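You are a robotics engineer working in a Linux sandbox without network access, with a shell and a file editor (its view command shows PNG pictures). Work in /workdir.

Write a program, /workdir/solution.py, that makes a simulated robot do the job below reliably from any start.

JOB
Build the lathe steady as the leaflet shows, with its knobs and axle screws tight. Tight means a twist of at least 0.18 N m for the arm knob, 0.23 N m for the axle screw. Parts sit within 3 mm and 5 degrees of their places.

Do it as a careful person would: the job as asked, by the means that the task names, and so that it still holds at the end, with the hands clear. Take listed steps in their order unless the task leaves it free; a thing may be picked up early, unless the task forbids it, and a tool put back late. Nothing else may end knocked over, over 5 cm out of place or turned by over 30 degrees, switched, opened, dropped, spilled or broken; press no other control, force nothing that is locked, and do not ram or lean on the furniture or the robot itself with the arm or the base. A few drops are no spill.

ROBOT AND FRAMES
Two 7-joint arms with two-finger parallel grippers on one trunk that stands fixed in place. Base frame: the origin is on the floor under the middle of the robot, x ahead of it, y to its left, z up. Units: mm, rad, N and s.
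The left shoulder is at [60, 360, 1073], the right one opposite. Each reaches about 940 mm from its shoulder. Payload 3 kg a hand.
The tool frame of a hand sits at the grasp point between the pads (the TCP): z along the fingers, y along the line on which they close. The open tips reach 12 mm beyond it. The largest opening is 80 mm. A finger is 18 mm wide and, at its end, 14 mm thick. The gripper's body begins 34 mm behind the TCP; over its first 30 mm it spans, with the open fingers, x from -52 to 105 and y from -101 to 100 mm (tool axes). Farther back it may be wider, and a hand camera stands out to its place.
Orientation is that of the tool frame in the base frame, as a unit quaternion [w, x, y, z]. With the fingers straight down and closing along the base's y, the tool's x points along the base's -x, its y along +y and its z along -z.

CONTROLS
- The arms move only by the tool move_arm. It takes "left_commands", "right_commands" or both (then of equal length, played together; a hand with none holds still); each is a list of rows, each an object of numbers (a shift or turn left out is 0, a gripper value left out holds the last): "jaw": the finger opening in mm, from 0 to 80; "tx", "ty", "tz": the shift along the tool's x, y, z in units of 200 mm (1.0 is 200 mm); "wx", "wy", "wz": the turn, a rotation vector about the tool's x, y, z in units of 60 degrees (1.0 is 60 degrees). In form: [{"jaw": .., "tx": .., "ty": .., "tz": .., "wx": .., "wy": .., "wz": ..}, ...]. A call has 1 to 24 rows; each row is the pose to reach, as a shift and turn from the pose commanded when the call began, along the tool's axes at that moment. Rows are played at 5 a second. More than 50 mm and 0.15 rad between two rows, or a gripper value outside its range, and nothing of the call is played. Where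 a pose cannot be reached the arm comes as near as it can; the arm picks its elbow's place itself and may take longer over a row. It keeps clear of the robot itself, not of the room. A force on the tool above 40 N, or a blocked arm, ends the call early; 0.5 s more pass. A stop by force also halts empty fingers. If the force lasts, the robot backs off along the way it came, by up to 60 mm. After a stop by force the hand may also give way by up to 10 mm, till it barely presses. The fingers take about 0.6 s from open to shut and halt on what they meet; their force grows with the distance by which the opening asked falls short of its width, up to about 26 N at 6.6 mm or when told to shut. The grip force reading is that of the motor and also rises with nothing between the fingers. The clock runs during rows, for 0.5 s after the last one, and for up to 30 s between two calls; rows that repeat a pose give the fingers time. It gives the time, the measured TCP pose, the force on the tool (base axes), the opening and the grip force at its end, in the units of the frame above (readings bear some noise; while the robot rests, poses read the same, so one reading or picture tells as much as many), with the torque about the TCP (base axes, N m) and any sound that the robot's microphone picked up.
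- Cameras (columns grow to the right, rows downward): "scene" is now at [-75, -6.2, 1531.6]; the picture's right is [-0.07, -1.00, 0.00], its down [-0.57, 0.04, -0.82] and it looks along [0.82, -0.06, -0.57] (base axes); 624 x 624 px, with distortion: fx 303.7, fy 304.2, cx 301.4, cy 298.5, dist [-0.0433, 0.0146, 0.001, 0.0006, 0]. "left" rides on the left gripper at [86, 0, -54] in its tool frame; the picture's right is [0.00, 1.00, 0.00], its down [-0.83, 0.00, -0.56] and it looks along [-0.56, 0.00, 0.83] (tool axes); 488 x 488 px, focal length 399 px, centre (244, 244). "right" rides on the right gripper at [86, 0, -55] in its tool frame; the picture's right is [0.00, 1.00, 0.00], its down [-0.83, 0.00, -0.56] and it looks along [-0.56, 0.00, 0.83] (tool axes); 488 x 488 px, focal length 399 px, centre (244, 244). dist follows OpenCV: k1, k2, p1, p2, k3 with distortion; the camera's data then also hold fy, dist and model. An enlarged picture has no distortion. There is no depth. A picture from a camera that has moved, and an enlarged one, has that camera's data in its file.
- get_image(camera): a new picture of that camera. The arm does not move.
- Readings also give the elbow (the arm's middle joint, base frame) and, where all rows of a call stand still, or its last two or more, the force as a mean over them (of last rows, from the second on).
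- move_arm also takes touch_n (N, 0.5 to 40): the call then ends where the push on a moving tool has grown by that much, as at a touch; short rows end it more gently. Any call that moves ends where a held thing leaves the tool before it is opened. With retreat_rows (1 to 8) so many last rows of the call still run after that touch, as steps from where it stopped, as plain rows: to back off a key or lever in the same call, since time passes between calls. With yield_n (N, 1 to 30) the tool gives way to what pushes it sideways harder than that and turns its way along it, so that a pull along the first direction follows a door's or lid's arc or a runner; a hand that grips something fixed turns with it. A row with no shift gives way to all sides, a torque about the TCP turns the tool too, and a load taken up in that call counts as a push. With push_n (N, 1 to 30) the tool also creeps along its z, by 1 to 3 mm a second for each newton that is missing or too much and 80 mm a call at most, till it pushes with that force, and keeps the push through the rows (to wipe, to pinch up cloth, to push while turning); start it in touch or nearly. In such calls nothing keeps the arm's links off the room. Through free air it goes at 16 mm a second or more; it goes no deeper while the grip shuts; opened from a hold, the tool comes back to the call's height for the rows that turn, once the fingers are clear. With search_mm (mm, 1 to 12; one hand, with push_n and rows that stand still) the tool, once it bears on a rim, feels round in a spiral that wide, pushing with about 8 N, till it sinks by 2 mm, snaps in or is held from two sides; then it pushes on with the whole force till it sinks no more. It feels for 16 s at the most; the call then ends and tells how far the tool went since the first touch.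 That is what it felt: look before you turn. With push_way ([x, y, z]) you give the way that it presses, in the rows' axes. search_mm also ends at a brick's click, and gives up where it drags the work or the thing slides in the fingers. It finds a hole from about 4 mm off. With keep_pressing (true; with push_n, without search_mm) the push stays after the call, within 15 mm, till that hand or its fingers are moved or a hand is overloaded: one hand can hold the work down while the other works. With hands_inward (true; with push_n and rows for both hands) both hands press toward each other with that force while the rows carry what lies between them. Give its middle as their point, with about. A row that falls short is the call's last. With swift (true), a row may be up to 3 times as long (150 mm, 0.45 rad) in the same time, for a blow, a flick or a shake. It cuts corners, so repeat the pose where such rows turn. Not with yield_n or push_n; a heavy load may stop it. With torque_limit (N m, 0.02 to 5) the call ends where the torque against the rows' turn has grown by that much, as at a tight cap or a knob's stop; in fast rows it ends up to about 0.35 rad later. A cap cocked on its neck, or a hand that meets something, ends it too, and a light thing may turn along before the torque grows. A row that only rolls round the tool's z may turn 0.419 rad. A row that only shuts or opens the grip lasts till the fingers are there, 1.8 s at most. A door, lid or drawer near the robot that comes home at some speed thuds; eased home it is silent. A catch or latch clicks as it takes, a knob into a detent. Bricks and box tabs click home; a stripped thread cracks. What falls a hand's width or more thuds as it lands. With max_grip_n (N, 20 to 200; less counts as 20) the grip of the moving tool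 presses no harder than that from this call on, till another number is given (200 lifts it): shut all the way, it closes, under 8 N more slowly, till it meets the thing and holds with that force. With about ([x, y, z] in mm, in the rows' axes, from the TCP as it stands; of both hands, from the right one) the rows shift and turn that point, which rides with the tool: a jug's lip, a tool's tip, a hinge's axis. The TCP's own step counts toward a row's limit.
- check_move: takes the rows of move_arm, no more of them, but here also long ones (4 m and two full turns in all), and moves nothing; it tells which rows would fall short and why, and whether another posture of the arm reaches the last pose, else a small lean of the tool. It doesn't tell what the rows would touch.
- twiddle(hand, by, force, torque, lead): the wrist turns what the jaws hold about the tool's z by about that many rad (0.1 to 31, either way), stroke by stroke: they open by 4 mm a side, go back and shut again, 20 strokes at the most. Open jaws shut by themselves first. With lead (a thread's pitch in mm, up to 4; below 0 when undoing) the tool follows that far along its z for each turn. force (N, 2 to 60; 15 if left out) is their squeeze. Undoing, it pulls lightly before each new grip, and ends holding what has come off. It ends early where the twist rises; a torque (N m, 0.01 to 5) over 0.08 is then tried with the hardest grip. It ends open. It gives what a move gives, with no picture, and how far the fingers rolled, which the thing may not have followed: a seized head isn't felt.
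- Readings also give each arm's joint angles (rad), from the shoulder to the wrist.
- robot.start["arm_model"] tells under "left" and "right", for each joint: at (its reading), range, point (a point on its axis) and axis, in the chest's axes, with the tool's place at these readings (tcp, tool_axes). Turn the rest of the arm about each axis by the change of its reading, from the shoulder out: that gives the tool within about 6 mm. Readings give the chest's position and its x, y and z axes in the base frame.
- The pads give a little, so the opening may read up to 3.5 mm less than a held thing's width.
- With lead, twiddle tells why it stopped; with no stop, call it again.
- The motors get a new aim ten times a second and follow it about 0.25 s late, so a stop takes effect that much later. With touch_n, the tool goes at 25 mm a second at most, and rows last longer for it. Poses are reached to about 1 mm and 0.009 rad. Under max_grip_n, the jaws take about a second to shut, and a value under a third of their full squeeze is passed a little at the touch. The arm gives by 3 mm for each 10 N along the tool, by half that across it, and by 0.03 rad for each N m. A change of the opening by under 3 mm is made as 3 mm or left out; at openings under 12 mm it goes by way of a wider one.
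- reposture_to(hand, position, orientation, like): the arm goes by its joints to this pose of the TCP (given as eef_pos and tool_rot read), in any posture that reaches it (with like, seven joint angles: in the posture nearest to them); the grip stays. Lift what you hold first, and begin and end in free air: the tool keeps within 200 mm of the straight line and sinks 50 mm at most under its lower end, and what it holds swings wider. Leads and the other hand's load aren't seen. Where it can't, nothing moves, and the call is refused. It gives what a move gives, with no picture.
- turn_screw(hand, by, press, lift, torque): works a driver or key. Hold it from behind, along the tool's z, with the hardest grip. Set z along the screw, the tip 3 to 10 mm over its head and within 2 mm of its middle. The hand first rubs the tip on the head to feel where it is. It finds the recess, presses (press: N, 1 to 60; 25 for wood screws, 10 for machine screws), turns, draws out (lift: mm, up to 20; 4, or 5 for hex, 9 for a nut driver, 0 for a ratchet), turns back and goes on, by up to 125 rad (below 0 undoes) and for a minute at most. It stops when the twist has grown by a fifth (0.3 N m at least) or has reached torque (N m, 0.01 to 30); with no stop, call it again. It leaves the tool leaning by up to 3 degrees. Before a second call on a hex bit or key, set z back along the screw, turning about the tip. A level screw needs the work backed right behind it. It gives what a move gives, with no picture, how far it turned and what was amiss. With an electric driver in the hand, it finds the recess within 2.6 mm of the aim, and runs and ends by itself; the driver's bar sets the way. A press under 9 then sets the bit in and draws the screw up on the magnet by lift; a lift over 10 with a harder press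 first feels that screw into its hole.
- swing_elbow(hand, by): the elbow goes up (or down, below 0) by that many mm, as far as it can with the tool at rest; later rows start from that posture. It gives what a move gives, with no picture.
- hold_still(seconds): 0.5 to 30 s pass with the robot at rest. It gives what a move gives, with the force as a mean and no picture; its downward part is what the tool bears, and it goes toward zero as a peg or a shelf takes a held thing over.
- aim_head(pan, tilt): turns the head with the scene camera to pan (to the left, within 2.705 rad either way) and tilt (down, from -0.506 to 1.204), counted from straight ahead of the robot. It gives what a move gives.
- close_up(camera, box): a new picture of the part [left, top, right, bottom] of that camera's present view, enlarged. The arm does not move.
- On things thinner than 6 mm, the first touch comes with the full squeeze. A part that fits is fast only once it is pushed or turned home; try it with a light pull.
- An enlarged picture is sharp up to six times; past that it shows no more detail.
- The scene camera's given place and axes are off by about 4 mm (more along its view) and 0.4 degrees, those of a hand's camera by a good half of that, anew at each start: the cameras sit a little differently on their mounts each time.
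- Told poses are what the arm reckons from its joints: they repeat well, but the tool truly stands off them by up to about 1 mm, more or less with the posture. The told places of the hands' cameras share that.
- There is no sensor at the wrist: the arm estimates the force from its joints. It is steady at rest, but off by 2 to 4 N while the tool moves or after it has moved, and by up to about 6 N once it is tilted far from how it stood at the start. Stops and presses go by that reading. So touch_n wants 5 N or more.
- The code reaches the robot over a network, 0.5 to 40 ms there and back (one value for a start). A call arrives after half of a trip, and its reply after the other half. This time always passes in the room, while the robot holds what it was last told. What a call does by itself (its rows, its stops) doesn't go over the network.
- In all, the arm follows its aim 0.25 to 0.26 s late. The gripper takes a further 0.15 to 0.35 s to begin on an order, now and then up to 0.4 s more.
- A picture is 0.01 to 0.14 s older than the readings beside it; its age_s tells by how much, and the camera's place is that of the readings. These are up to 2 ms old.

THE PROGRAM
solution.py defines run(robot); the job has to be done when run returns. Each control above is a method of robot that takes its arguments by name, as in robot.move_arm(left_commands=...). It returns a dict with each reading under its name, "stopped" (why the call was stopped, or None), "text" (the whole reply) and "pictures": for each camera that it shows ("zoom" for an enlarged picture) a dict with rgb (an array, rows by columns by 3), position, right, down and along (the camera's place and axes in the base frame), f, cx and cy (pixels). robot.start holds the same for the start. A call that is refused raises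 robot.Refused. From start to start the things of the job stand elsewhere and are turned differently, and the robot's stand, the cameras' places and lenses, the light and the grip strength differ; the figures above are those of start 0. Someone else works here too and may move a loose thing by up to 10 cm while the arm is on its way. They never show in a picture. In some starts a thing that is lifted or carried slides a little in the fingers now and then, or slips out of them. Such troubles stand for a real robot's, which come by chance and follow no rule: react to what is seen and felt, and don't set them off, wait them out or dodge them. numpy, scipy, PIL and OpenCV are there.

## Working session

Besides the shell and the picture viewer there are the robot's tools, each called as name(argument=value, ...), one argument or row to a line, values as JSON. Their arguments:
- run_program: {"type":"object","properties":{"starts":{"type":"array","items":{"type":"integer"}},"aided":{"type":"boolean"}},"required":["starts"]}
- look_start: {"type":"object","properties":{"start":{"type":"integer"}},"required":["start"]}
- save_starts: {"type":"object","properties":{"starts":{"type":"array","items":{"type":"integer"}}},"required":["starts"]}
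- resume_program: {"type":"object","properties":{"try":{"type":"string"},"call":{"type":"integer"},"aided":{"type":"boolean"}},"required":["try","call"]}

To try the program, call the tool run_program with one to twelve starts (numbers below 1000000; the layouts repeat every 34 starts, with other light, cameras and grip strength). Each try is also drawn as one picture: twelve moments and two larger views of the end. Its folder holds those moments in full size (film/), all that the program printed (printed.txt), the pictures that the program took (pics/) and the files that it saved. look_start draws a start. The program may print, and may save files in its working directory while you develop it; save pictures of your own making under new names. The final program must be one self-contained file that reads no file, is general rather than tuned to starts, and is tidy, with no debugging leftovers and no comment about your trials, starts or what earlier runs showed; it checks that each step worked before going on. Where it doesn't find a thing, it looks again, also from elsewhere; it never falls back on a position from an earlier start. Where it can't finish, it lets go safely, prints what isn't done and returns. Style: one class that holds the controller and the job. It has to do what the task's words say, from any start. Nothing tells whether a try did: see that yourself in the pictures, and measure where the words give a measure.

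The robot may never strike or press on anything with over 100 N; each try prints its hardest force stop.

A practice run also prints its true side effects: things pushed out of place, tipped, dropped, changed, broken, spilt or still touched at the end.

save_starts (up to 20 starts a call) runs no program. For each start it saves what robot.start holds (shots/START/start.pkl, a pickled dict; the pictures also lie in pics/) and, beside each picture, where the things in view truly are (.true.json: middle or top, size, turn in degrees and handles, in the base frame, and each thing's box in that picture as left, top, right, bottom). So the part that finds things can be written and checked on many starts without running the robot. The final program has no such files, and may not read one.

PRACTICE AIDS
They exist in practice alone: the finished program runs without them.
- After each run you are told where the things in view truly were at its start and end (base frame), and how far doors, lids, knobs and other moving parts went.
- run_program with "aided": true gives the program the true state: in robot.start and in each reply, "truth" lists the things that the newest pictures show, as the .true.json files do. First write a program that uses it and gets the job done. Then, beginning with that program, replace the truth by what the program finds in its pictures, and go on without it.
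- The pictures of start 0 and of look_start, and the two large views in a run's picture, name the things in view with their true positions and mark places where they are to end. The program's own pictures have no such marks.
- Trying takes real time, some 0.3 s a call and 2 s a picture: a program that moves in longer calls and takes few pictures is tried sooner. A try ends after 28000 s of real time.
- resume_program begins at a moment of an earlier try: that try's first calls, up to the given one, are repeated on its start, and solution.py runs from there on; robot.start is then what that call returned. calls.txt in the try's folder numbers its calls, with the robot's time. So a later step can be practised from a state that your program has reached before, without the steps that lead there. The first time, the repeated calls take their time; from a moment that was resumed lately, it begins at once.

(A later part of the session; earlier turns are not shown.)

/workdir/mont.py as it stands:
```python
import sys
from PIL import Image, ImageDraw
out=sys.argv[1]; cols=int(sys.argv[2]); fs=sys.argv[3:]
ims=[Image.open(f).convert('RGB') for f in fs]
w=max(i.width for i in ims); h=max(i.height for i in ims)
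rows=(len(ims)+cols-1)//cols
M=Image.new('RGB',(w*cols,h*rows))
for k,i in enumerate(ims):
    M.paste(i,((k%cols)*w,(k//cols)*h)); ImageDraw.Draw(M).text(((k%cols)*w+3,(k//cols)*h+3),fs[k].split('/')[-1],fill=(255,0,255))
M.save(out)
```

```bash
cd /workdir; grep -v -E "^ +[0-9]+ +[0-9.]+ +(arm|foot|wheel|axle|screw|knob|washer)( \[|$)" runs/024_start12/log.txt | cut -c1-260 | awk '$1>150' | head -110
```

```text
 153  276.2   fit see_held d [ 0.18 -0.02  2.24] r [ 0.1 -0.2  0. ] match 0.95/96
 154  276.2   fit see_ring d [-0.03  0.12  0.03] r [ 0.  -0.   0.1] match 0.80/614
 154  276.2   fit mount d [-0.02  0.03  0.  ] r [-0. -0. -0.] match 0.77/173
 157  282.1    lower right off [ 0.04  0.49 -0.12] rot 0.3 F [-0.1, -0.6, 2.6] str 654
 157  282.1   <insert True 
 160  285.5    fit see_ring d [-0.36 -0.16  0.01] r [-0.  0.  0.] match 0.82/622
 160  285.5    fit confirm d [-0.04  0.29  0.03] r [ 0.  -0.  -0.5] match 0.95/83
 160  285.5 >add knob
 160  285.5  <plan PLAN idx 1 cost 4.0 | knob [754.6 267.2 748.7] tilt0.0>-130 yaw38.0 m0.81 | pick left [754.6 267.2 767.7] yaw-22 lean0>49 g(0, 0)[ 0.  0. 19.] open44 | put left [779.4  34.9 806.8] yaw-64 lean0>75 g(0, 0)[ 0.  0. 19.] open44 
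 163  291.7   seen knob [755.8 267.  748.7] tilt0.0>141 yaw37.9 m0.82 d [ 1.24 -0.26 -0.  ]
 166  296.7   lower left off [ 0.5  -0.08 -0.31] rot 0.4 F [2.8, -0.7, 1.0] str 621
 167  298.5   shut 26.9
 168  300.6  <pick True 
 168  300.6  >mount 1
 170  302.8   fit see_held d [ 0.48 -0.01 -0.42] r [-0.  -0.6  0.1] match 0.74/104
 171  302.8   fit see_ring d [-0.73  0.84  0.01] r [-0.  -0.  -0.4] match 0.82/671
 171  302.8   fit mount d [ 0.17 -0.12 -0.  ] r [-0.  0.  0.] match 0.94/202
 174  306.6    lower left off [-0.23  0.75 -0.47] rot 0.3 F [2.9, 1.8, 3.6] str 705
 174  306.6   <insert True 
 175  309.0   * move_arm {'push_n': 5} [780.2  34.6 811.7] yaw144 lean0>27 F [0.7, 2.5, 4.8] Tz 0.01 w 26.9 None 
 178  312.6    fit see_ring d [ 0.68 -0.74  0.01] r [ 0.   0.  -0.1] match 0.80/706
 178  312.6    fit confirm d [0.19 0.01 0.  ] r [-0.   0.  -0.1] match 0.74/92
 178  312.6 >tighten_knob 1
 181  319.3  fit see_ring d [-0.29  0.12 -0.01] r [-0.  0. -0.] match 0.81/615
 181  319.3  fit <genexpr> d [-0.13  0.25 -0.06] r [-0.  -0.   0.4] match 0.88/89
 181  319.3  fit <genexpr> d [ 0.31  0.46 -2.06] r [-0.   0.  -7.8] match 0.28/88
 181  319.3  fit <genexpr> d [ 0.06  0.56 -3.08] r [-0.   0.  -1.4] match 0.23/91
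 184  324.8  lower left off [-0.1  -0.18  0.64] rot 0.3 F [1.0, -0.5, 2.3] str 704
 185  326.6  shut 26.9
 186  328.2  * move_arm {'torque_limit': 0.17} [779.4  35.8 811.9] yaw-111 lean0>-118 F [3.9, -1.4, 2.4] Tz 0.06 w 26.9 stopped in row 4 (left hand): the torque grew by the amount asked; the commanded pose is now the measured one 
 187  379.3  * twiddle {'by': 12.0, 'torque': 0.3, 'lead': 1.0} [778.6  36.7 810.8] yaw-79 lean1>-96 F [1.3, 0.7, 1.5] Tz 0.01 w 42.2 None ['fingers rolled: 12.008', 'strokes: 6']
 189  382.8  !! tighten_knob RuntimeError('the knob did not draw tight')
 189  382.8 >regroup
 208  404.2  fit regroup d [-1.08  2.06 -0.  ] r [-0.   0.   1.1] match 0.87/4442
 208  404.2  stock: ring [719.1 -48.6 748.8] tilt0.0>-72 yaw-64.0 key [ 864.5 -339.4  751.4] tilt1.9>-126 yaw90.1 missing {}
 208  404.2 >tighten_knob 1
 212  418.1  fit see_ring d [ 0.21 -0.27 -0.02] r [ 0.  0. -0.] match 0.70/639
 212  418.1  fit <genexpr> d [-0.11 -0.2  -0.37] r [ 0.  -0.   4.2] match 0.34/90
 212  418.1  fit <genexpr> d [-0.01  0.22 -2.4 ] r [-0.  -0.  -5.8] match 0.83/86
 212  418.1  fit <genexpr> d [-0.38 -0.69  0.48] r [ 0.  -0.   1.4] match 0.24/88
 215  423.5  lower left off [ 0.06  0.42 -0.11] rot 0.5 F [1.6, -0.7, 2.6] str 701
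 216  425.3  shut 26.9
 217  427.0  * move_arm {'torque_limit': 0.17} [778.   38.  809.7] yaw-84 lean0>-87 F [2.6, -0.3, 2.7] Tz 0.04 w 26.9 stopped in row 4 (left hand): the torque grew by the amount asked; the commanded pose is now the measured one 
 218  479.5  * twiddle {'by': 12.0, 'torque': 0.3, 'lead': 1.0} [778.3  39.3 807.9] yaw-52 lean0>-59 F [0.7, -0.8, 1.1] Tz -0.12 w 42.2 None ['fingers rolled: 12.008', 'strokes: 6']
 220  482.5  !! tighten_knob RuntimeError('the knob did not draw tight')
 220  482.5 >regroup
 239  504.5  fit regroup d [ 0.51  2.11 -0.  ] r [-0.   0.   0.6] match 0.86/4436
 239  504.5  stock: ring [719.8 -46.7 748.8] tilt0.0>-2 yaw-63.4 key [ 864.5 -339.4  751.4] tilt1.9>-126 yaw90.1 missing {}
 239  504.5 >tighten_knob 1
 243  518.5  fit see_ring d [ 0.91 -0.57  0.02] r [ 0.  -0.  -0.1] match 0.73/568
 243  518.5  fit <genexpr> d [ 0.07  0.58 -0.68] r [-0. -0. -4.] match 0.32/88
 243  518.5  fit <genexpr> d [ 0.65  0.5  -0.78] r [-0.   0.   3.5] match 0.29/91
 243  518.5  fit <genexpr> d [-0.13  0.34 -4.18] r [-0.  -0.   1.6] match 0.86/89
 246  524.0  lower left off [ 0.54 -0.51  0.05] rot 0.3 F [1.2, 0.1, 2.3] str 700
 247  525.3  shut 26.9
 248  526.2  * move_arm {'torque_limit': 0.17} [778.5  38.9 807.9] yaw-66 lean0>11 F [0.9, -0.4, 2.3] Tz 0.14 w 26.9 stopped in row 2 (left hand): the torque grew by the amount asked; the commanded pose is now the measured one 
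 249  564.6  * twiddle {'by': 12.0, 'torque': 0.3, 'lead': 1.0} [778.7  39.9 807. ] yaw-133 lean0>-66 F [-0.3, 1.2, 0.8] Tz 0.08 w 42.2 the twist at the wrist rose to the torque asked for ['fingers rolled: 8.238', 'strokes: 5']
 252  568.1  fit see_ring d [-1.11  2.12  0.  ] r [-0.  -0.  -0.4] match 0.21/822
 252  568.1  !! tighten_knob RuntimeError('the ring is not where it was')
 252  568.1 >regroup
 271  588.2  fit regroup d [-2.73  2.77  0.  ] r [-0.  -0.  -2.2] match 0.13/4447
 271  588.2  >seek_ring
 273  591.5  stock: ring [706.4 -36.1 748.8] tilt0.0>-123 yaw-73.9 key [ 864.5 -339.4  751.4] tilt1.9>-126 yaw90.1 missing {}
 273  591.5 >tighten_knob 1
 277  604.3  fit see_ring d [-0.82  0.89  0.02] r [-0.  -0.  -0.4] match 0.80/618
 277  604.3  fit <genexpr> d [ 0.01  0.27 -2.17] r [-0. -0.  1.] match 0.24/90
 277  604.3  fit <genexpr> d [-0.27  0.06 -4.11] r [-0.  -0.   3.5] match 0.40/88
 277  604.3  fit <genexpr> d [-0.54  0.07 -5.69] r [-0.  -0.  -9.1] match 0.86/87
 280  609.8  lower left off [ 0.72 -0.18  1.05] rot 0.3 F [1.7, 0.5, 2.2] str 700
 281  611.1  shut 26.9
 282  611.8  * move_arm {'torque_limit': 0.17} [778.1  38.2 807.3] yaw-73 lean0>8 F [1.2, -1.4, 1.3] Tz 0.24 w 27.0 stopped in row 2 (left hand): the torque grew by the amount asked; the commanded pose is now the measured one 
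 283  624.0  * twiddle {'by': 12.0, 'torque': 0.3, 'lead': 1.0} [777.8  37.6 807.1] yaw-93 lean0>-73 F [1.6, 0.6, 1.4] Tz 0.03 w 42.2 the twist at the wrist rose to the torque asked for ['fingers rolled: 0.209', 'strokes: 2']
 286  627.5  fit see_ring d [ 1.5   0.89 -0.  ] r [-0.   0.   0.2] match 0.14/869
 286  627.5  !! tighten_knob RuntimeError('the ring is not where it was')
 286  627.5 >regroup
 305  648.6  fit regroup d [-2.88 -0.39 -0.  ] r [ 0.   0.  -0.5] match 0.10/4429
 305  648.6  >seek_ring
 307  652.4  stock: ring [683.9  -9.3 748.8] tilt0.0>-158 yaw-94.4 key [ 864.5 -339.4  751.4] tilt1.9>-126 yaw90.1 missing {}
 307  652.4 >tighten_knob 1
 311  665.0  fit see_ring d [-0.9   1.42  0.01] r [-0.  -0.  -0.7] match 0.73/545
 311  665.0  fit <genexpr> d [-0.25  0.4  -1.82] r [-0.  -0.  -5.6] match 0.33/91
 311  665.0  fit <genexpr> d [-0.17  0.41 -3.88] r [-0.  -0.   5.8] match 0.43/89
 311  665.0  fit <genexpr> d [-0.24  0.16 -5.42] r [-0.  -0.  -7.5] match 0.94/86
 314  670.6  lower left off [-0.36 -0.17 -0.34] rot 0.4 F [2.1, -0.9, 2.4] str 701
 315  672.2  shut 26.9
 316  673.0  * move_arm {'torque_limit': 0.17} [776.5  34.4 806.2] yaw-36 lean0>143 F [-0.5, 0.6, 2.4] Tz 0.2 w 27.0 stopped in row 2 (left hand): the torque grew by the amount asked; the commanded pose is now the measured one 
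 317  685.2  * twiddle {'by': 12.0, 'torque': 0.3, 'lead': 1.0} [776.   34.3 805.9] yaw-50 lean0>154 F [3.1, -0.5, 1.7] Tz 0.0 w 42.2 the twist at the wrist rose to the torque asked for ['fingers rolled: 0.035', 'strokes: 2']
 320  688.2  fit see_ring d [-0.64 -0.27  0.  ] r [-0.  0.  1.] match 0.19/575
 320  688.2  !! tighten_knob RuntimeError('the ring is not where it was')
 320  688.2 >regroup
 339  710.5  fit regroup d [-4.98  3.1   0.  ] r [ 0.  0. -2.] match 0.11/4345
 339  710.5  >seek_ring
 341  713.9  stock: ring [674.1  16.5 748.8] tilt0.0>-137 yaw-110.6 key [ 864.5 -339.4  751.4] tilt1.9>-126 yaw90.1 missing {}
 341  713.9 >tighten_knob 1
 345  726.1  fit see_ring d [0.04 0.44 0.02] r [-0.  -0.  -0.2] match 0.73/552
 345  726.1  fit <genexpr> d [-0.07  0.11 -1.78] r [-0. -0. -3.] match 0.26/92
 345  726.1  fit <genexpr> d [-0.18 -0.26 -5.26] r [ 0. -0. 10.] match 0.56/86
 345  726.1  fit <genexpr> d [-0.23 -0.28 -5.28] r [ 0.  -0.  -8.6] match 0.94/86
 348  731.3  lower left off [-0.04  0.38  0.9 ] rot 0.3 F [3.9, 0.3, 4.6] str 702
 349  732.6  shut 26.9
 350  733.4  * move_arm {'torque_limit': 0.17} [776.6  32.6 807.7] yaw-53 lean0>-26 F [1.1, -0.4, 2.6] Tz 0.16 w 27.0 stopped in row 2 (left hand): the torque grew by the amount asked; the commanded pose is now the measured one 
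 351  745.2  * twiddle {'by': 12.0, 'torque': 0.3, 'lead': 1.0} [775.3  32.5 807.7] yaw-68 lean0>-34 F [1.8, -0.3, 2.2] Tz 0.04 w 42.4 the twist at the wrist rose to the torque asked for ['fingers rolled: 0.192', 'strokes: 2']
 354  748.7  fit see_ring d [-1.15  0.56 -0.  ] r [-0.   0.   0.3] match 0.19/592
 354  748.7  !! tighten_knob RuntimeError('the ring is not where it was')
 354  748.7 >wind_up
 356  753.4 END undone ['washer 2 is not mounted', 'washer 3 is not mounted', 'knob 1 is not mounted', 'knob 3 is not mounted', 'axle 1 is not mounted', 'axle 2 is not mounted', 'axle 3 is not mounted', 'wheel 1 is not mounted', 'wheel 2 is not mounted', 'whee
```

```bash
cd /workdir; ls runs/024_start16 | head -80; d=runs/024_start16; python3 mont.py pics/m.png 3 $d/f0052_see_ring.jpg $d/f0060_see_ring.jpg $d/f0096_see_ring.jpg $d/f0103_see_ring.jpg $d/f0114_see_ring.jpg $d/f0164_see_ring.jpg $d/f0181_see_ring.jpg $d/f0187_see_ring.jpg $d/f0197_see_ring.jpg
```

```text
calls.txt
f0052_see_ring.jpg
f0060_see_ring.jpg
f0078_see_ring.jpg
f0086_see_ring.jpg
f0088_pick.jpg
f0095_see_held.jpg
f0096_see_ring.jpg
f0103_confirm.jpg
f0103_see_ring.jpg
f0105_pick.jpg
f0113_see_held.jpg
f0114_see_ring.jpg
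f0120_confirm.jpg
f0120_see_ring.jpg
f0122_pick.jpg
f0129_see_held.jpg
f0130_see_ring.jpg
f0136_confirm.jpg
f0136_see_ring.jpg
f0139_pick.jpg
f0146_see_held.jpg
f0154_pick.jpg
f0156_pick.jpg
f0163_see_held.jpg
f0164_see_ring.jpg
f0170_confirm.jpg
f0170_see_ring.jpg
f0173_pick.jpg
f0180_see_held.jpg
f0181_see_ring.jpg
f0187_confirm.jpg
f0187_see_ring.jpg
f0189_pick.jpg
f0196_see_held.jpg
f0197_see_ring.jpg
f0204_confirm.jpg
f0204_see_ring.jpg
f0207_see_ring.jpg
f0253_see_ring.jpg
f0272_see_ring.jpg
film
film.png
log.txt
pics
printed.txt
solution.py
state0048.pkl
state0103.pkl
state0120.pkl
state0136.pkl
state0170.pkl
state0187.pkl
state0204.pkl
state0272.pkl
```

View /workdir/pics/m.png

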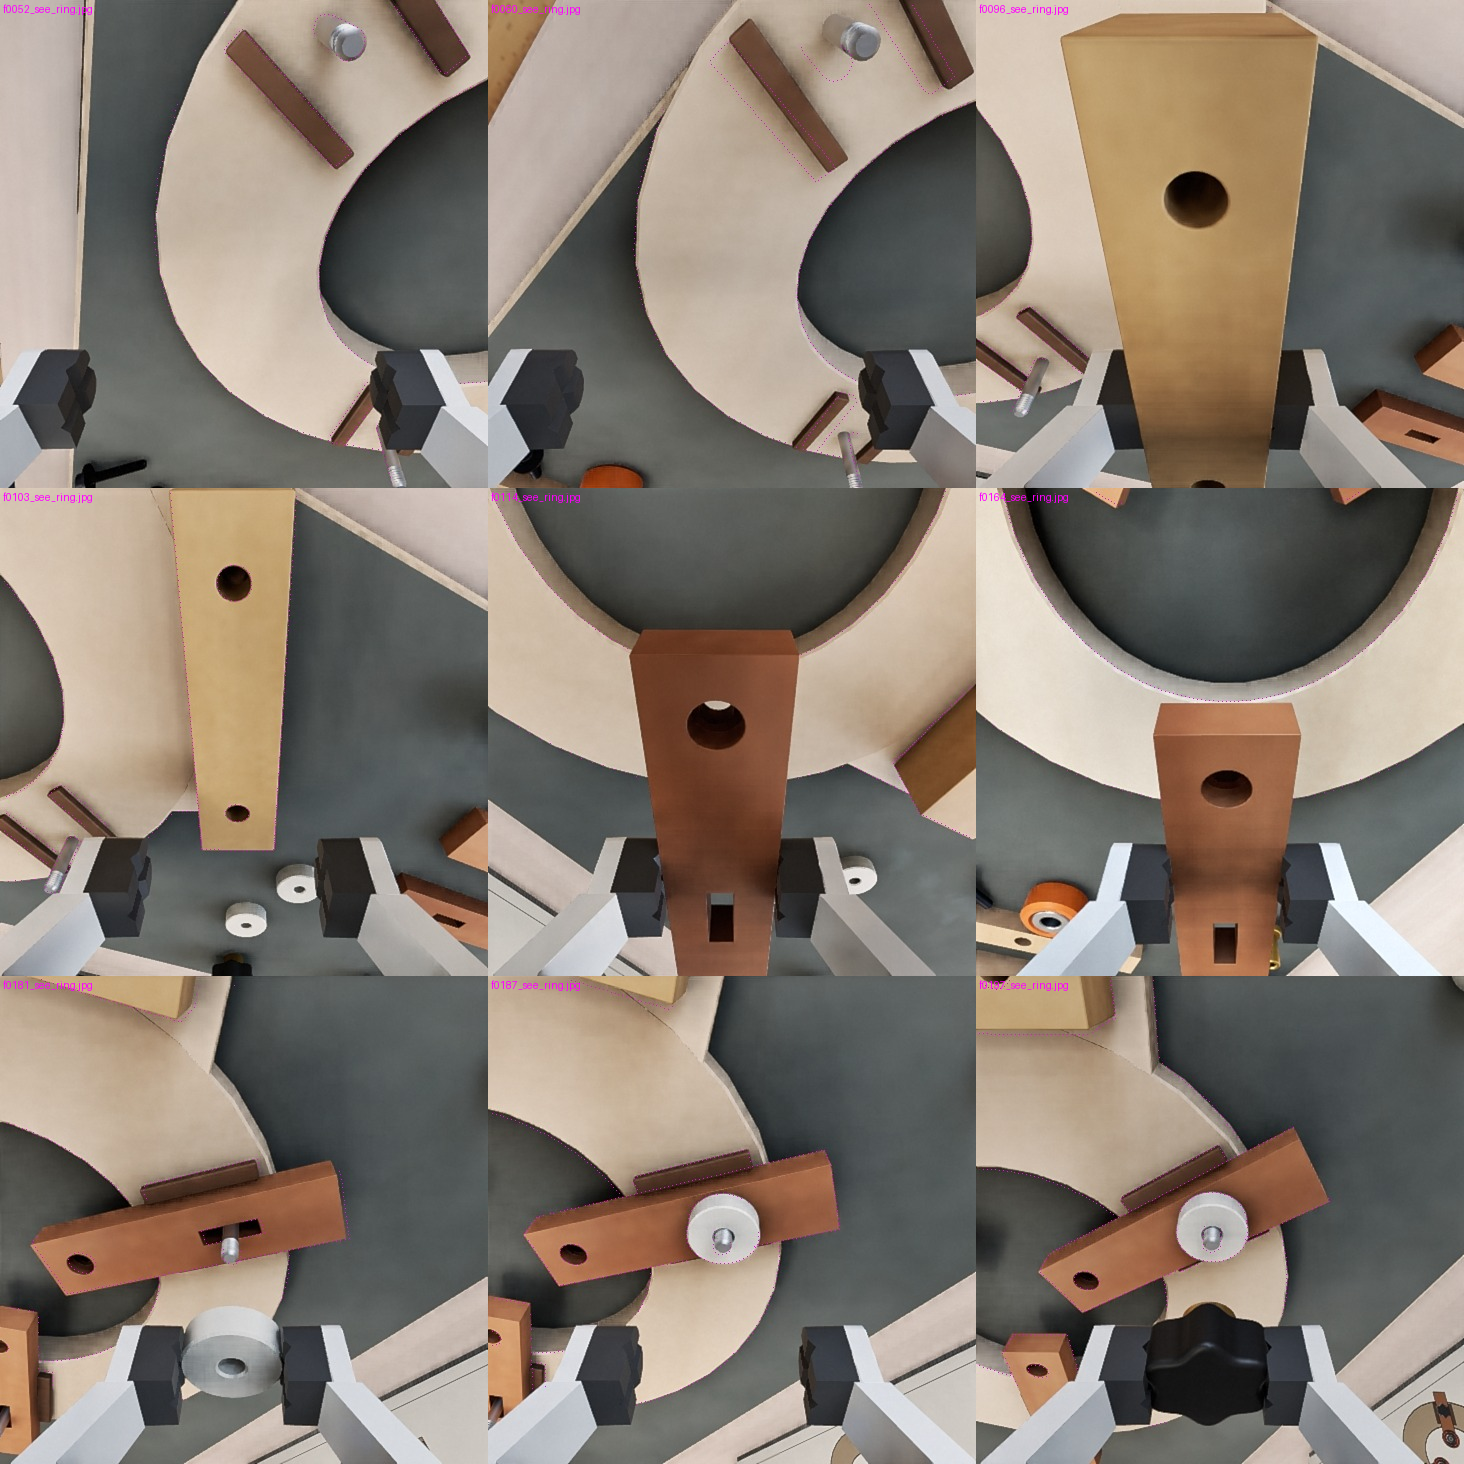

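```bash
cd /workdir; grep -v -E "^ +[0-9]+ +[0-9.]+ +(arm|foot|wheel|axle|screw|knob|washer)( \[|$)" runs/024_start14/log.txt | grep -E "\*|!!|plan|stock|see_ring|slide" | cut -c1-230 | head -90
```

```text
  48   69.4  stock: ring [755.5 -62.2 749. ] tilt0.0>0 yaw-90.0 key [ 865.4 -340.1  751.7] tilt2.0>-128 yaw90.3 missing {}
  48   69.4  <plan_clearing PLAN idx None cost 5.0 | washer [599.9  33.7 749.5] tilt46.7>179 yaw138.6 m0.92 | pick left [588.8  33.7 758. ] yaw179 lean55>0 g(-9, 0)[ 1.5  0.  13.9] open38 | put left [636.  193.1 765.9] yaw-45 lean
  66  127.6  >slide_ring [720.5 -52.2 749. ] tilt0.0>0 yaw-63.0
  67  129.8   * swing_elbow {'by': 300} [635.5 194.2 821.7] yaw-44 lean9>137 F [0.6, -0.1, -0.1] Tz -0.29 w 41.9 None ['left hand out of reach, approached as far as the arm can: row 1']
  69  132.1   fit see_ring d [-0.38  0.33 -0.  ] r [-0.  -0.   0.1] match 0.71/514
  77  145.9   fit see_ring d [ 2.05 -4.15 -0.02] r [ 0.  -0.  -0.9] match 0.46/520
  77  145.9  <plan PLAN idx 0 cost 3.5 | foot [813.9 174.  749. ] tilt0.0>-172 yaw-102.5 m0.97 | pick left [813.9 174.  770. ] yaw-102 lean0>7 g(0, 0)[ 0.  0. 21.] open44 | put left [666.5  63.6 787.9] yaw25 lean0>45 g(0, 0)[ 0.  
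  87  162.0   fit see_ring d [0.1  0.13 0.  ] r [ 0.  -0.  -0.3] match 0.54/261
  90  166.2    * move_arm {'touch_n': 8.0} [667.9  64.  804.1] yaw24 lean0>147 F [-0.6, -0.2, 2.8] Tz -0.06 w 27.8 stopped in row 6 (left hand): the force on the tool changed by as much as was asked; the commanded pose now li 
  91  183.3    * move_arm {'push_n': 15, 'search_mm': 3} [667.9  60.7 804. ] yaw23 lean0>-168 F [0.8, 1.6, 8.1] Tz -0.15 w 27.8 None ['the left tool went since the first touch: [0.2, -3.3, -0.3]']
  95  185.3   fit see_ring d [0.55 0.01 0.  ] r [ 0.  -0.  -0.5] match 0.57/238
  98  189.8    * move_arm {'touch_n': 8.0} [669.5  64.1 803.8] yaw24 lean0>-77 F [-2.2, 1.8, 0.8] Tz -0.1 w 27.8 stopped in row 6 (left hand): the force on the tool changed by as much as was asked; the commanded pose now li 
  99  206.9    * move_arm {'push_n': 15, 'search_mm': 3} [666.4  64.5 803.6] yaw23 lean0>-96 F [-2.0, -0.7, 7.4] Tz -0.05 w 27.8 None ['the left tool went since the first touch: [-3.0, 0.4, -0.2]']
 103  208.8   fit see_ring d [-0.97 -0.04 -0.  ] r [-0.   0.  -0.2] match 0.48/307
 106  213.1    * move_arm {'touch_n': 8.0} [668.3  64.5 803.6] yaw24 lean0>-122 F [-0.5, 1.0, 2.6] Tz -0.01 w 27.8 stopped in row 6 (left hand): the force on the tool changed by as much as was asked; the commanded pose now li 
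 107  230.2    * move_arm {'push_n': 15, 'search_mm': 3} [668.3  61.1 803.5] yaw23 lean0>-134 F [0.8, 0.7, 6.1] Tz -0.04 w 27.8 None ['the left tool went since the first touch: [0.3, -3.4, -0.2]']
 107  230.2   !! mount RuntimeError('the foot would not go on its seat')
 133  264.2  stock: ring [724.  -58.6 748.9] tilt0.0>22 yaw-68.7 key [ 865.4 -340.1  751.7] tilt2.0>-128 yaw90.3 missing {}
 133  264.2  >slide_ring [720.5 -52.2 749. ] tilt0.0>0 yaw-63.0
 137  278.2   fit see_ring d [-0.    1.18 -0.03] r [ 0.  -0.   0.2] match 0.72/505
 145  291.5   fit see_ring d [-0.84 -0.01 -0.02] r [-0. -0. -0.] match 0.72/520
 145  291.5  <plan PLAN idx 0 cost 3.7 | foot [814.4 174.5 749. ] tilt0.0>-178 yaw-102.4 m0.98 | pick left [814.4 174.5 770. ] yaw-102 lean0>1 g(0, 0)[ 0.  0. 21.] open44 | put left [661.2  66.8 787.9] yaw-153 lean0>-2 g(0, 0)[ 0.
 155  305.9   fit see_ring d [ 0.49 -0.43  0.01] r [ 0.   0.  -0.1] match 0.78/302
 161  315.3    fit see_ring d [ 0.61  0.54 -0.01] r [-0.  -0.   0.2] match 0.80/595
 161  315.3  <plan PLAN idx 1 cost 6.7 | arm [755.6 275.9 749. ] tilt0.0>-135 yaw-89.9 m0.90 | pick left [755.6 291.9 765.7] yaw-89 lean0>44 g(0, 0)[-16.    0.   16.7] open40 | put left [760.9   5.7 783.6] yaw56 lean0>-77 g(0, 0)[
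 162  316.9   * swing_elbow {'by': 300} [661.9  66.2 843.2] yaw-153 lean0>-43 F [-0.3, 0.2, -0.7] Tz -0.18 w 43.7 None ['left hand out of reach, approached as far as the arm can: row 1']
 172  333.4   fit see_ring d [-0.58 -0.76  0.01] r [ 0.   0.  -0.3] match 0.78/287
 178  344.4    fit see_ring d [-0.16  0.18  0.02] r [ 0.   0.  -0.2] match 0.88/633
 178  344.4  <plan PLAN idx 2 cost 5.5 | arm [701.3 292.8 749.7] tilt2.9>-174 yaw103.5 m0.92 | pick left [700.5 292.7 766.3] yaw-76 lean2>5 g(0, 180)[ 0.   0.  16.7] open44 | put left [634.  -47.6 783.6] yaw-4 lean0>110 g(0, 180)[
 188  361.4   fit see_ring d [ 0.16  0.26 -0.02] r [ 0.  -0.  -0.2] match 0.72/371
 194  372.6    fit see_ring d [ 0.49 -0.5   0.03] r [0.  0.  0.1] match 0.84/696
 194  372.6  <plan PLAN idx None cost 12.6 | arm [625.5 356.7 748.2] tilt7.9>89 yaw79.1 m0.90 | pick left [626.  360.9 761.2] yaw78 lean25>-97 g(-18, 0)[ 2.4  0.  13.4] open44 | put left [666.2 146.2 764.4] yaw59 lean18>-120 g(-18
 210  397.3  <plan PLAN idx 0 cost 8.3 | arm [664.4 144.2 749.1] tilt0.2>2 yaw60.0 m0.90 | pick right [664.5 144.2 767.3] yaw60 lean0>-177 g(0, 0)[ 0.   0.  18.2] open44 | put right [ 759.1 -132.5  785.1] yaw-64 lean0>108 g(0, 0)[
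 222  418.5   fit see_ring d [-0.6  -0.66 -0.01] r [0.  0.  0.2] match 0.94/134
 225  426.5    * move_arm {'touch_n': 8.0} [ 759.  -132.   788.8] yaw-64 lean0>31 F [0.1, 1.6, 3.6] Tz -0.08 w 27.4 stopped in row 22 (right hand): the force on the tool changed by as much as was asked; the commanded pose now  
 226  435.9    * move_arm {'push_n': 10, 'search_mm': 3} [ 753.  -128.1  784.4] yaw-64 lean0>161 F [-8.4, -5.9, 9.1] Tz -0.15 w 27.4 None ['the right tool went since the first touch: [-5.9, 3.8, -4.1]']
 229  440.1    fit see_ring d [-1.77 -2.42 -0.  ] r [-0.   0.  -0.4] match 0.79/500
 231  443.6    fit see_ring d [ 0.01 -0.43  0.02] r [ 0.  -0.   0.2] match 0.70/648
 231  443.6  <plan PLAN idx 0 cost 3.6 | washer [603.9 119.5 749. ] tilt0.0>87 yaw2.8 m0.93 | pick right [603.9 119.5 762.5] yaw-27 lean0>53 g(0, 0)[ 0.   0.  13.5] open42 | put right [ 763.9 -151.4  792.4] yaw40 lean0>117 g(0, 0)
 241  457.9   fit see_ring d [ 0.16 -0.42  0.  ] r [ 0.  -0.   0.1] match 0.67/618
 244  462.5    * move_arm {'touch_n': 8.0} [ 763.7 -151.7  807.4] yaw40 lean0>20 F [0.7, 0.7, 2.9] Tz -0.18 w 24.4 stopped in row 7 (right hand): the force on the tool changed by as much as was asked; the commanded pose now l 
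 245  465.5    * move_arm {'push_n': 10, 'search_mm': 3} [ 762.8 -151.6  792.4] yaw40 lean0>-1 F [-1.1, -0.2, 4.1] Tz -0.07 w 24.4 stopped in row 3 (right hand): it sank and bears again, or is held from two sides; the commanded po
 248  468.9    fit see_ring d [-0.58  0.53  0.01] r [-0. -0.  0.] match 0.72/563
 248  468.9  <plan PLAN idx 1 cost 4.2 | knob [765.3 397.9 740. ] tilt0.0>104 yaw61.9 m0.97 | pick left [765.3 397.9 759. ] yaw1 lean0>-75 g(0, 0)[ 0.  0. 19.] open44 | put left [777.3  28.4 807. ] yaw-64 lean0>103 g(0, 0)[ 0.  0.
 259  486.7   fit see_ring d [1.22 0.81 0.01] r [-0.   0.  -0.5] match 0.70/601
 263  493.6   * move_arm {'push_n': 5} [779.9  28.5 812.7] yaw138 lean0>69 F [-5.1, 4.0, 6.1] Tz -0.01 w 27.1 None 
 266  497.8    fit see_ring d [0.4  0.23 0.  ] r [ 0.   0.  -0.1] match 0.77/713
 269  504.6  fit see_ring d [ 0.1  -0.69 -0.  ] r [ 0.   0.  -0.2] match 0.72/603
 304  574.4  * move_arm {'torque_limit': 0.17} [780.4  27.8 807. ] yaw-57 lean0>151 F [-1.2, -0.1, 1.2] Tz -0.16 w 27.1 stopped in row 5 (left hand): the torque grew by the amount asked; the commanded pose is now the measured one 
 305  611.8  * twiddle {'by': 12.0, 'torque': 0.3, 'lead': 1.0} [780.4  29.  805.1] yaw-132 lean0>68 F [-2.0, 2.6, 0.5] Tz -0.12 w 42.3 the twist at the wrist rose to the torque asked for ['fingers rolled: 8.412', 'strokes: 5']
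 308  615.3  fit see_ring d [-0.93 -0.79 -0.  ] r [ 0.  -0.  -0.2] match 0.19/770
 308  615.3  !! tighten_knob RuntimeError('the ring is not where it was')
 329  639.2  stock: ring [709.1 -49.5 749. ] tilt0.0>128 yaw-72.8 key [ 865.4 -340.1  751.7] tilt2.0>-128 yaw90.3 missing {}
 333  651.4  fit see_ring d [-0.19  2.22  0.01] r [-0.  -0.  -0.2] match 0.82/505
 338  658.8  * move_arm {'torque_limit': 0.17} [779.8  29.6 807.1] yaw-14 lean0>109 F [-0.7, -0.2, 1.2] Tz -0.05 w 27.1 stopped in row 2 (left hand): the torque grew by the amount asked; the commanded pose is now the measured one 
 339  670.6  * twiddle {'by': 12.0, 'torque': 0.3, 'lead': 1.0} [779.9  29.6 806.9] yaw-30 lean0>164 F [-2.0, 0.9, 1.3] Tz -0.11 w 42.3 the twist at the wrist rose to the torque asked for ['fingers rolled: 0.192', 'strokes: 2']
 342  673.6  fit see_ring d [-0.43  0.03 -0.  ] r [-0.   0.   0.7] match 0.16/584
 342  673.6  !! tighten_knob RuntimeError('the ring is not where it was')
 363  700.3  stock: ring [687.8 -21.6 749. ] tilt0.0>94 yaw-91.7 key [ 865.4 -340.1  751.7] tilt2.0>-128 yaw90.3 missing {}
 367  712.5  fit see_ring d [0.28 1.26 0.02] r [-0.  -0.  -0.2] match 0.79/534
 372  720.5  * move_arm {'torque_limit': 0.17} [779.1  27.8 805.3] yaw-32 lean0>-106 F [-2.3, -0.6, 0.4] Tz -0.01 w 27.1 stopped in row 2 (left hand): the torque grew by the amount asked; the commanded pose is now the measured one
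 373  732.4  * twiddle {'by': 12.0, 'torque': 0.3, 'lead': 1.0} [779.1  27.3 805.5] yaw-46 lean0>-113 F [0.1, -1.3, -0.7] Tz -0.28 w 42.3 the twist at the wrist rose to the torque asked for ['fingers rolled: 0.035', 'strokes: 2']
 376  735.9  fit see_ring d [-0.89 -0.16 -0.  ] r [-0.  -0.   0.6] match 0.16/581
 376  735.9  !! tighten_knob RuntimeError('the ring is not where it was')
 388  746.5  * swing_elbow {'by': 300} [ 638.1  210.2 1113.2] yaw-179 lean34>0 F [-1.4, -0.1, 0.8] Tz 0.05 w 80.0 None ['left hand out of reach, approached as far as the arm can: row 1']
 398  763.4  stock: ring [677.7   3.6 749. ] tilt0.0>-178 yaw-107.8 key [ 865.4 -340.1  751.7] tilt2.0>-128 yaw90.3 missing {}
 402  776.0  fit see_ring d [-0.11  0.78  0.02] r [-0.  -0.  -0.2] match 0.58/560
 407  783.7  * move_arm {'torque_limit': 0.17} [779.2  26.  807. ] yaw-46 lean0>66 F [0.0, -0.1, -0.7] Tz 0.02 w 27.1 stopped in row 2 (left hand): the torque grew by the amount asked; the commanded pose is now the measured one 
 408  795.5  * twiddle {'by': 12.0, 'torque': 0.3, 'lead': 1.0} [778.5  25.5 807.3] yaw-58 lean0>-29 F [-1.2, 2.0, -0.2] Tz -0.06 w 42.3 the twist at the wrist rose to the torque asked for ['fingers rolled: 0.035', 'strokes: 2']
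 411  798.5  fit see_ring d [-0.5   0.54 -0.  ] r [-0.   0.  -0.2] match 0.16/579
 411  798.5  !! tighten_knob RuntimeError('the ring is not where it was')
 432  824.4  stock: ring [675.1  23.9 749. ] tilt0.0>175 yaw-120.1 key [ 865.4 -340.1  751.7] tilt2.0>-128 yaw90.3 missing {}
 436  836.8  fit see_ring d [-0.06  1.16  0.01] r [-0.  -0.  -0.2] match 0.63/538
 441  844.5  * move_arm {'torque_limit': 0.17} [779.   23.5 806.8] yaw-61 lean0>-12 F [-2.1, -1.7, 0.4] Tz -0.05 w 27.1 stopped in row 2 (left hand): the torque grew by the amount asked; the commanded pose is now the measured one 
 442  856.3  * twiddle {'by': 12.0, 'torque': 0.3, 'lead': 1.0} [779.5  23.3 806.6] yaw-68 lean0>-34 F [-2.1, 0.7, 0.3] Tz -0.08 w 42.3 the twist at the wrist rose to the torque asked for ['fingers rolled: 0.035', 'strokes: 2']
 445  859.9  fit see_ring d [-0.69  4.6  -0.  ] r [ 0.  -0.   1.3] match 0.17/553
 445  859.9  !! tighten_knob RuntimeError('the ring is not where it was')
 461  883.5  stock: ring [676.   38.8 749. ] tilt0.0>172 yaw-129.5 key [ 865.4 -340.1  751.7] tilt2.0>-128 yaw90.3 missing {}
 465  897.2  fit see_ring d [0.85 1.55 0.02] r [-0.  -0.  -0.2] match 0.64/644
 470  905.1  * move_arm {'torque_limit': 0.17} [778.8  21.9 807. ] yaw-130 lean0>53 F [-1.5, -1.1, 1.9] Tz -0.07 w 27.1 stopped in row 2 (left hand): the torque grew by the amount asked; the commanded pose is now the measured one 
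 471  916.6  * twiddle {'by': 12.0, 'torque': 0.3, 'lead': 1.0} [779.   21.5 806.4] yaw-138 lean0>-159 F [-0.4, 0.4, 1.1] Tz -0.23 w 42.3 the twist at the wrist rose to the torque asked for ['fingers rolled: 0.035', 'strokes: 2']
 474  920.2  fit see_ring d [-0.59  4.04 -0.  ] r [-0.  -0.   0.7] match 0.18/638
 474  920.2  !! tighten_knob RuntimeError('the ring is not where it was')
```

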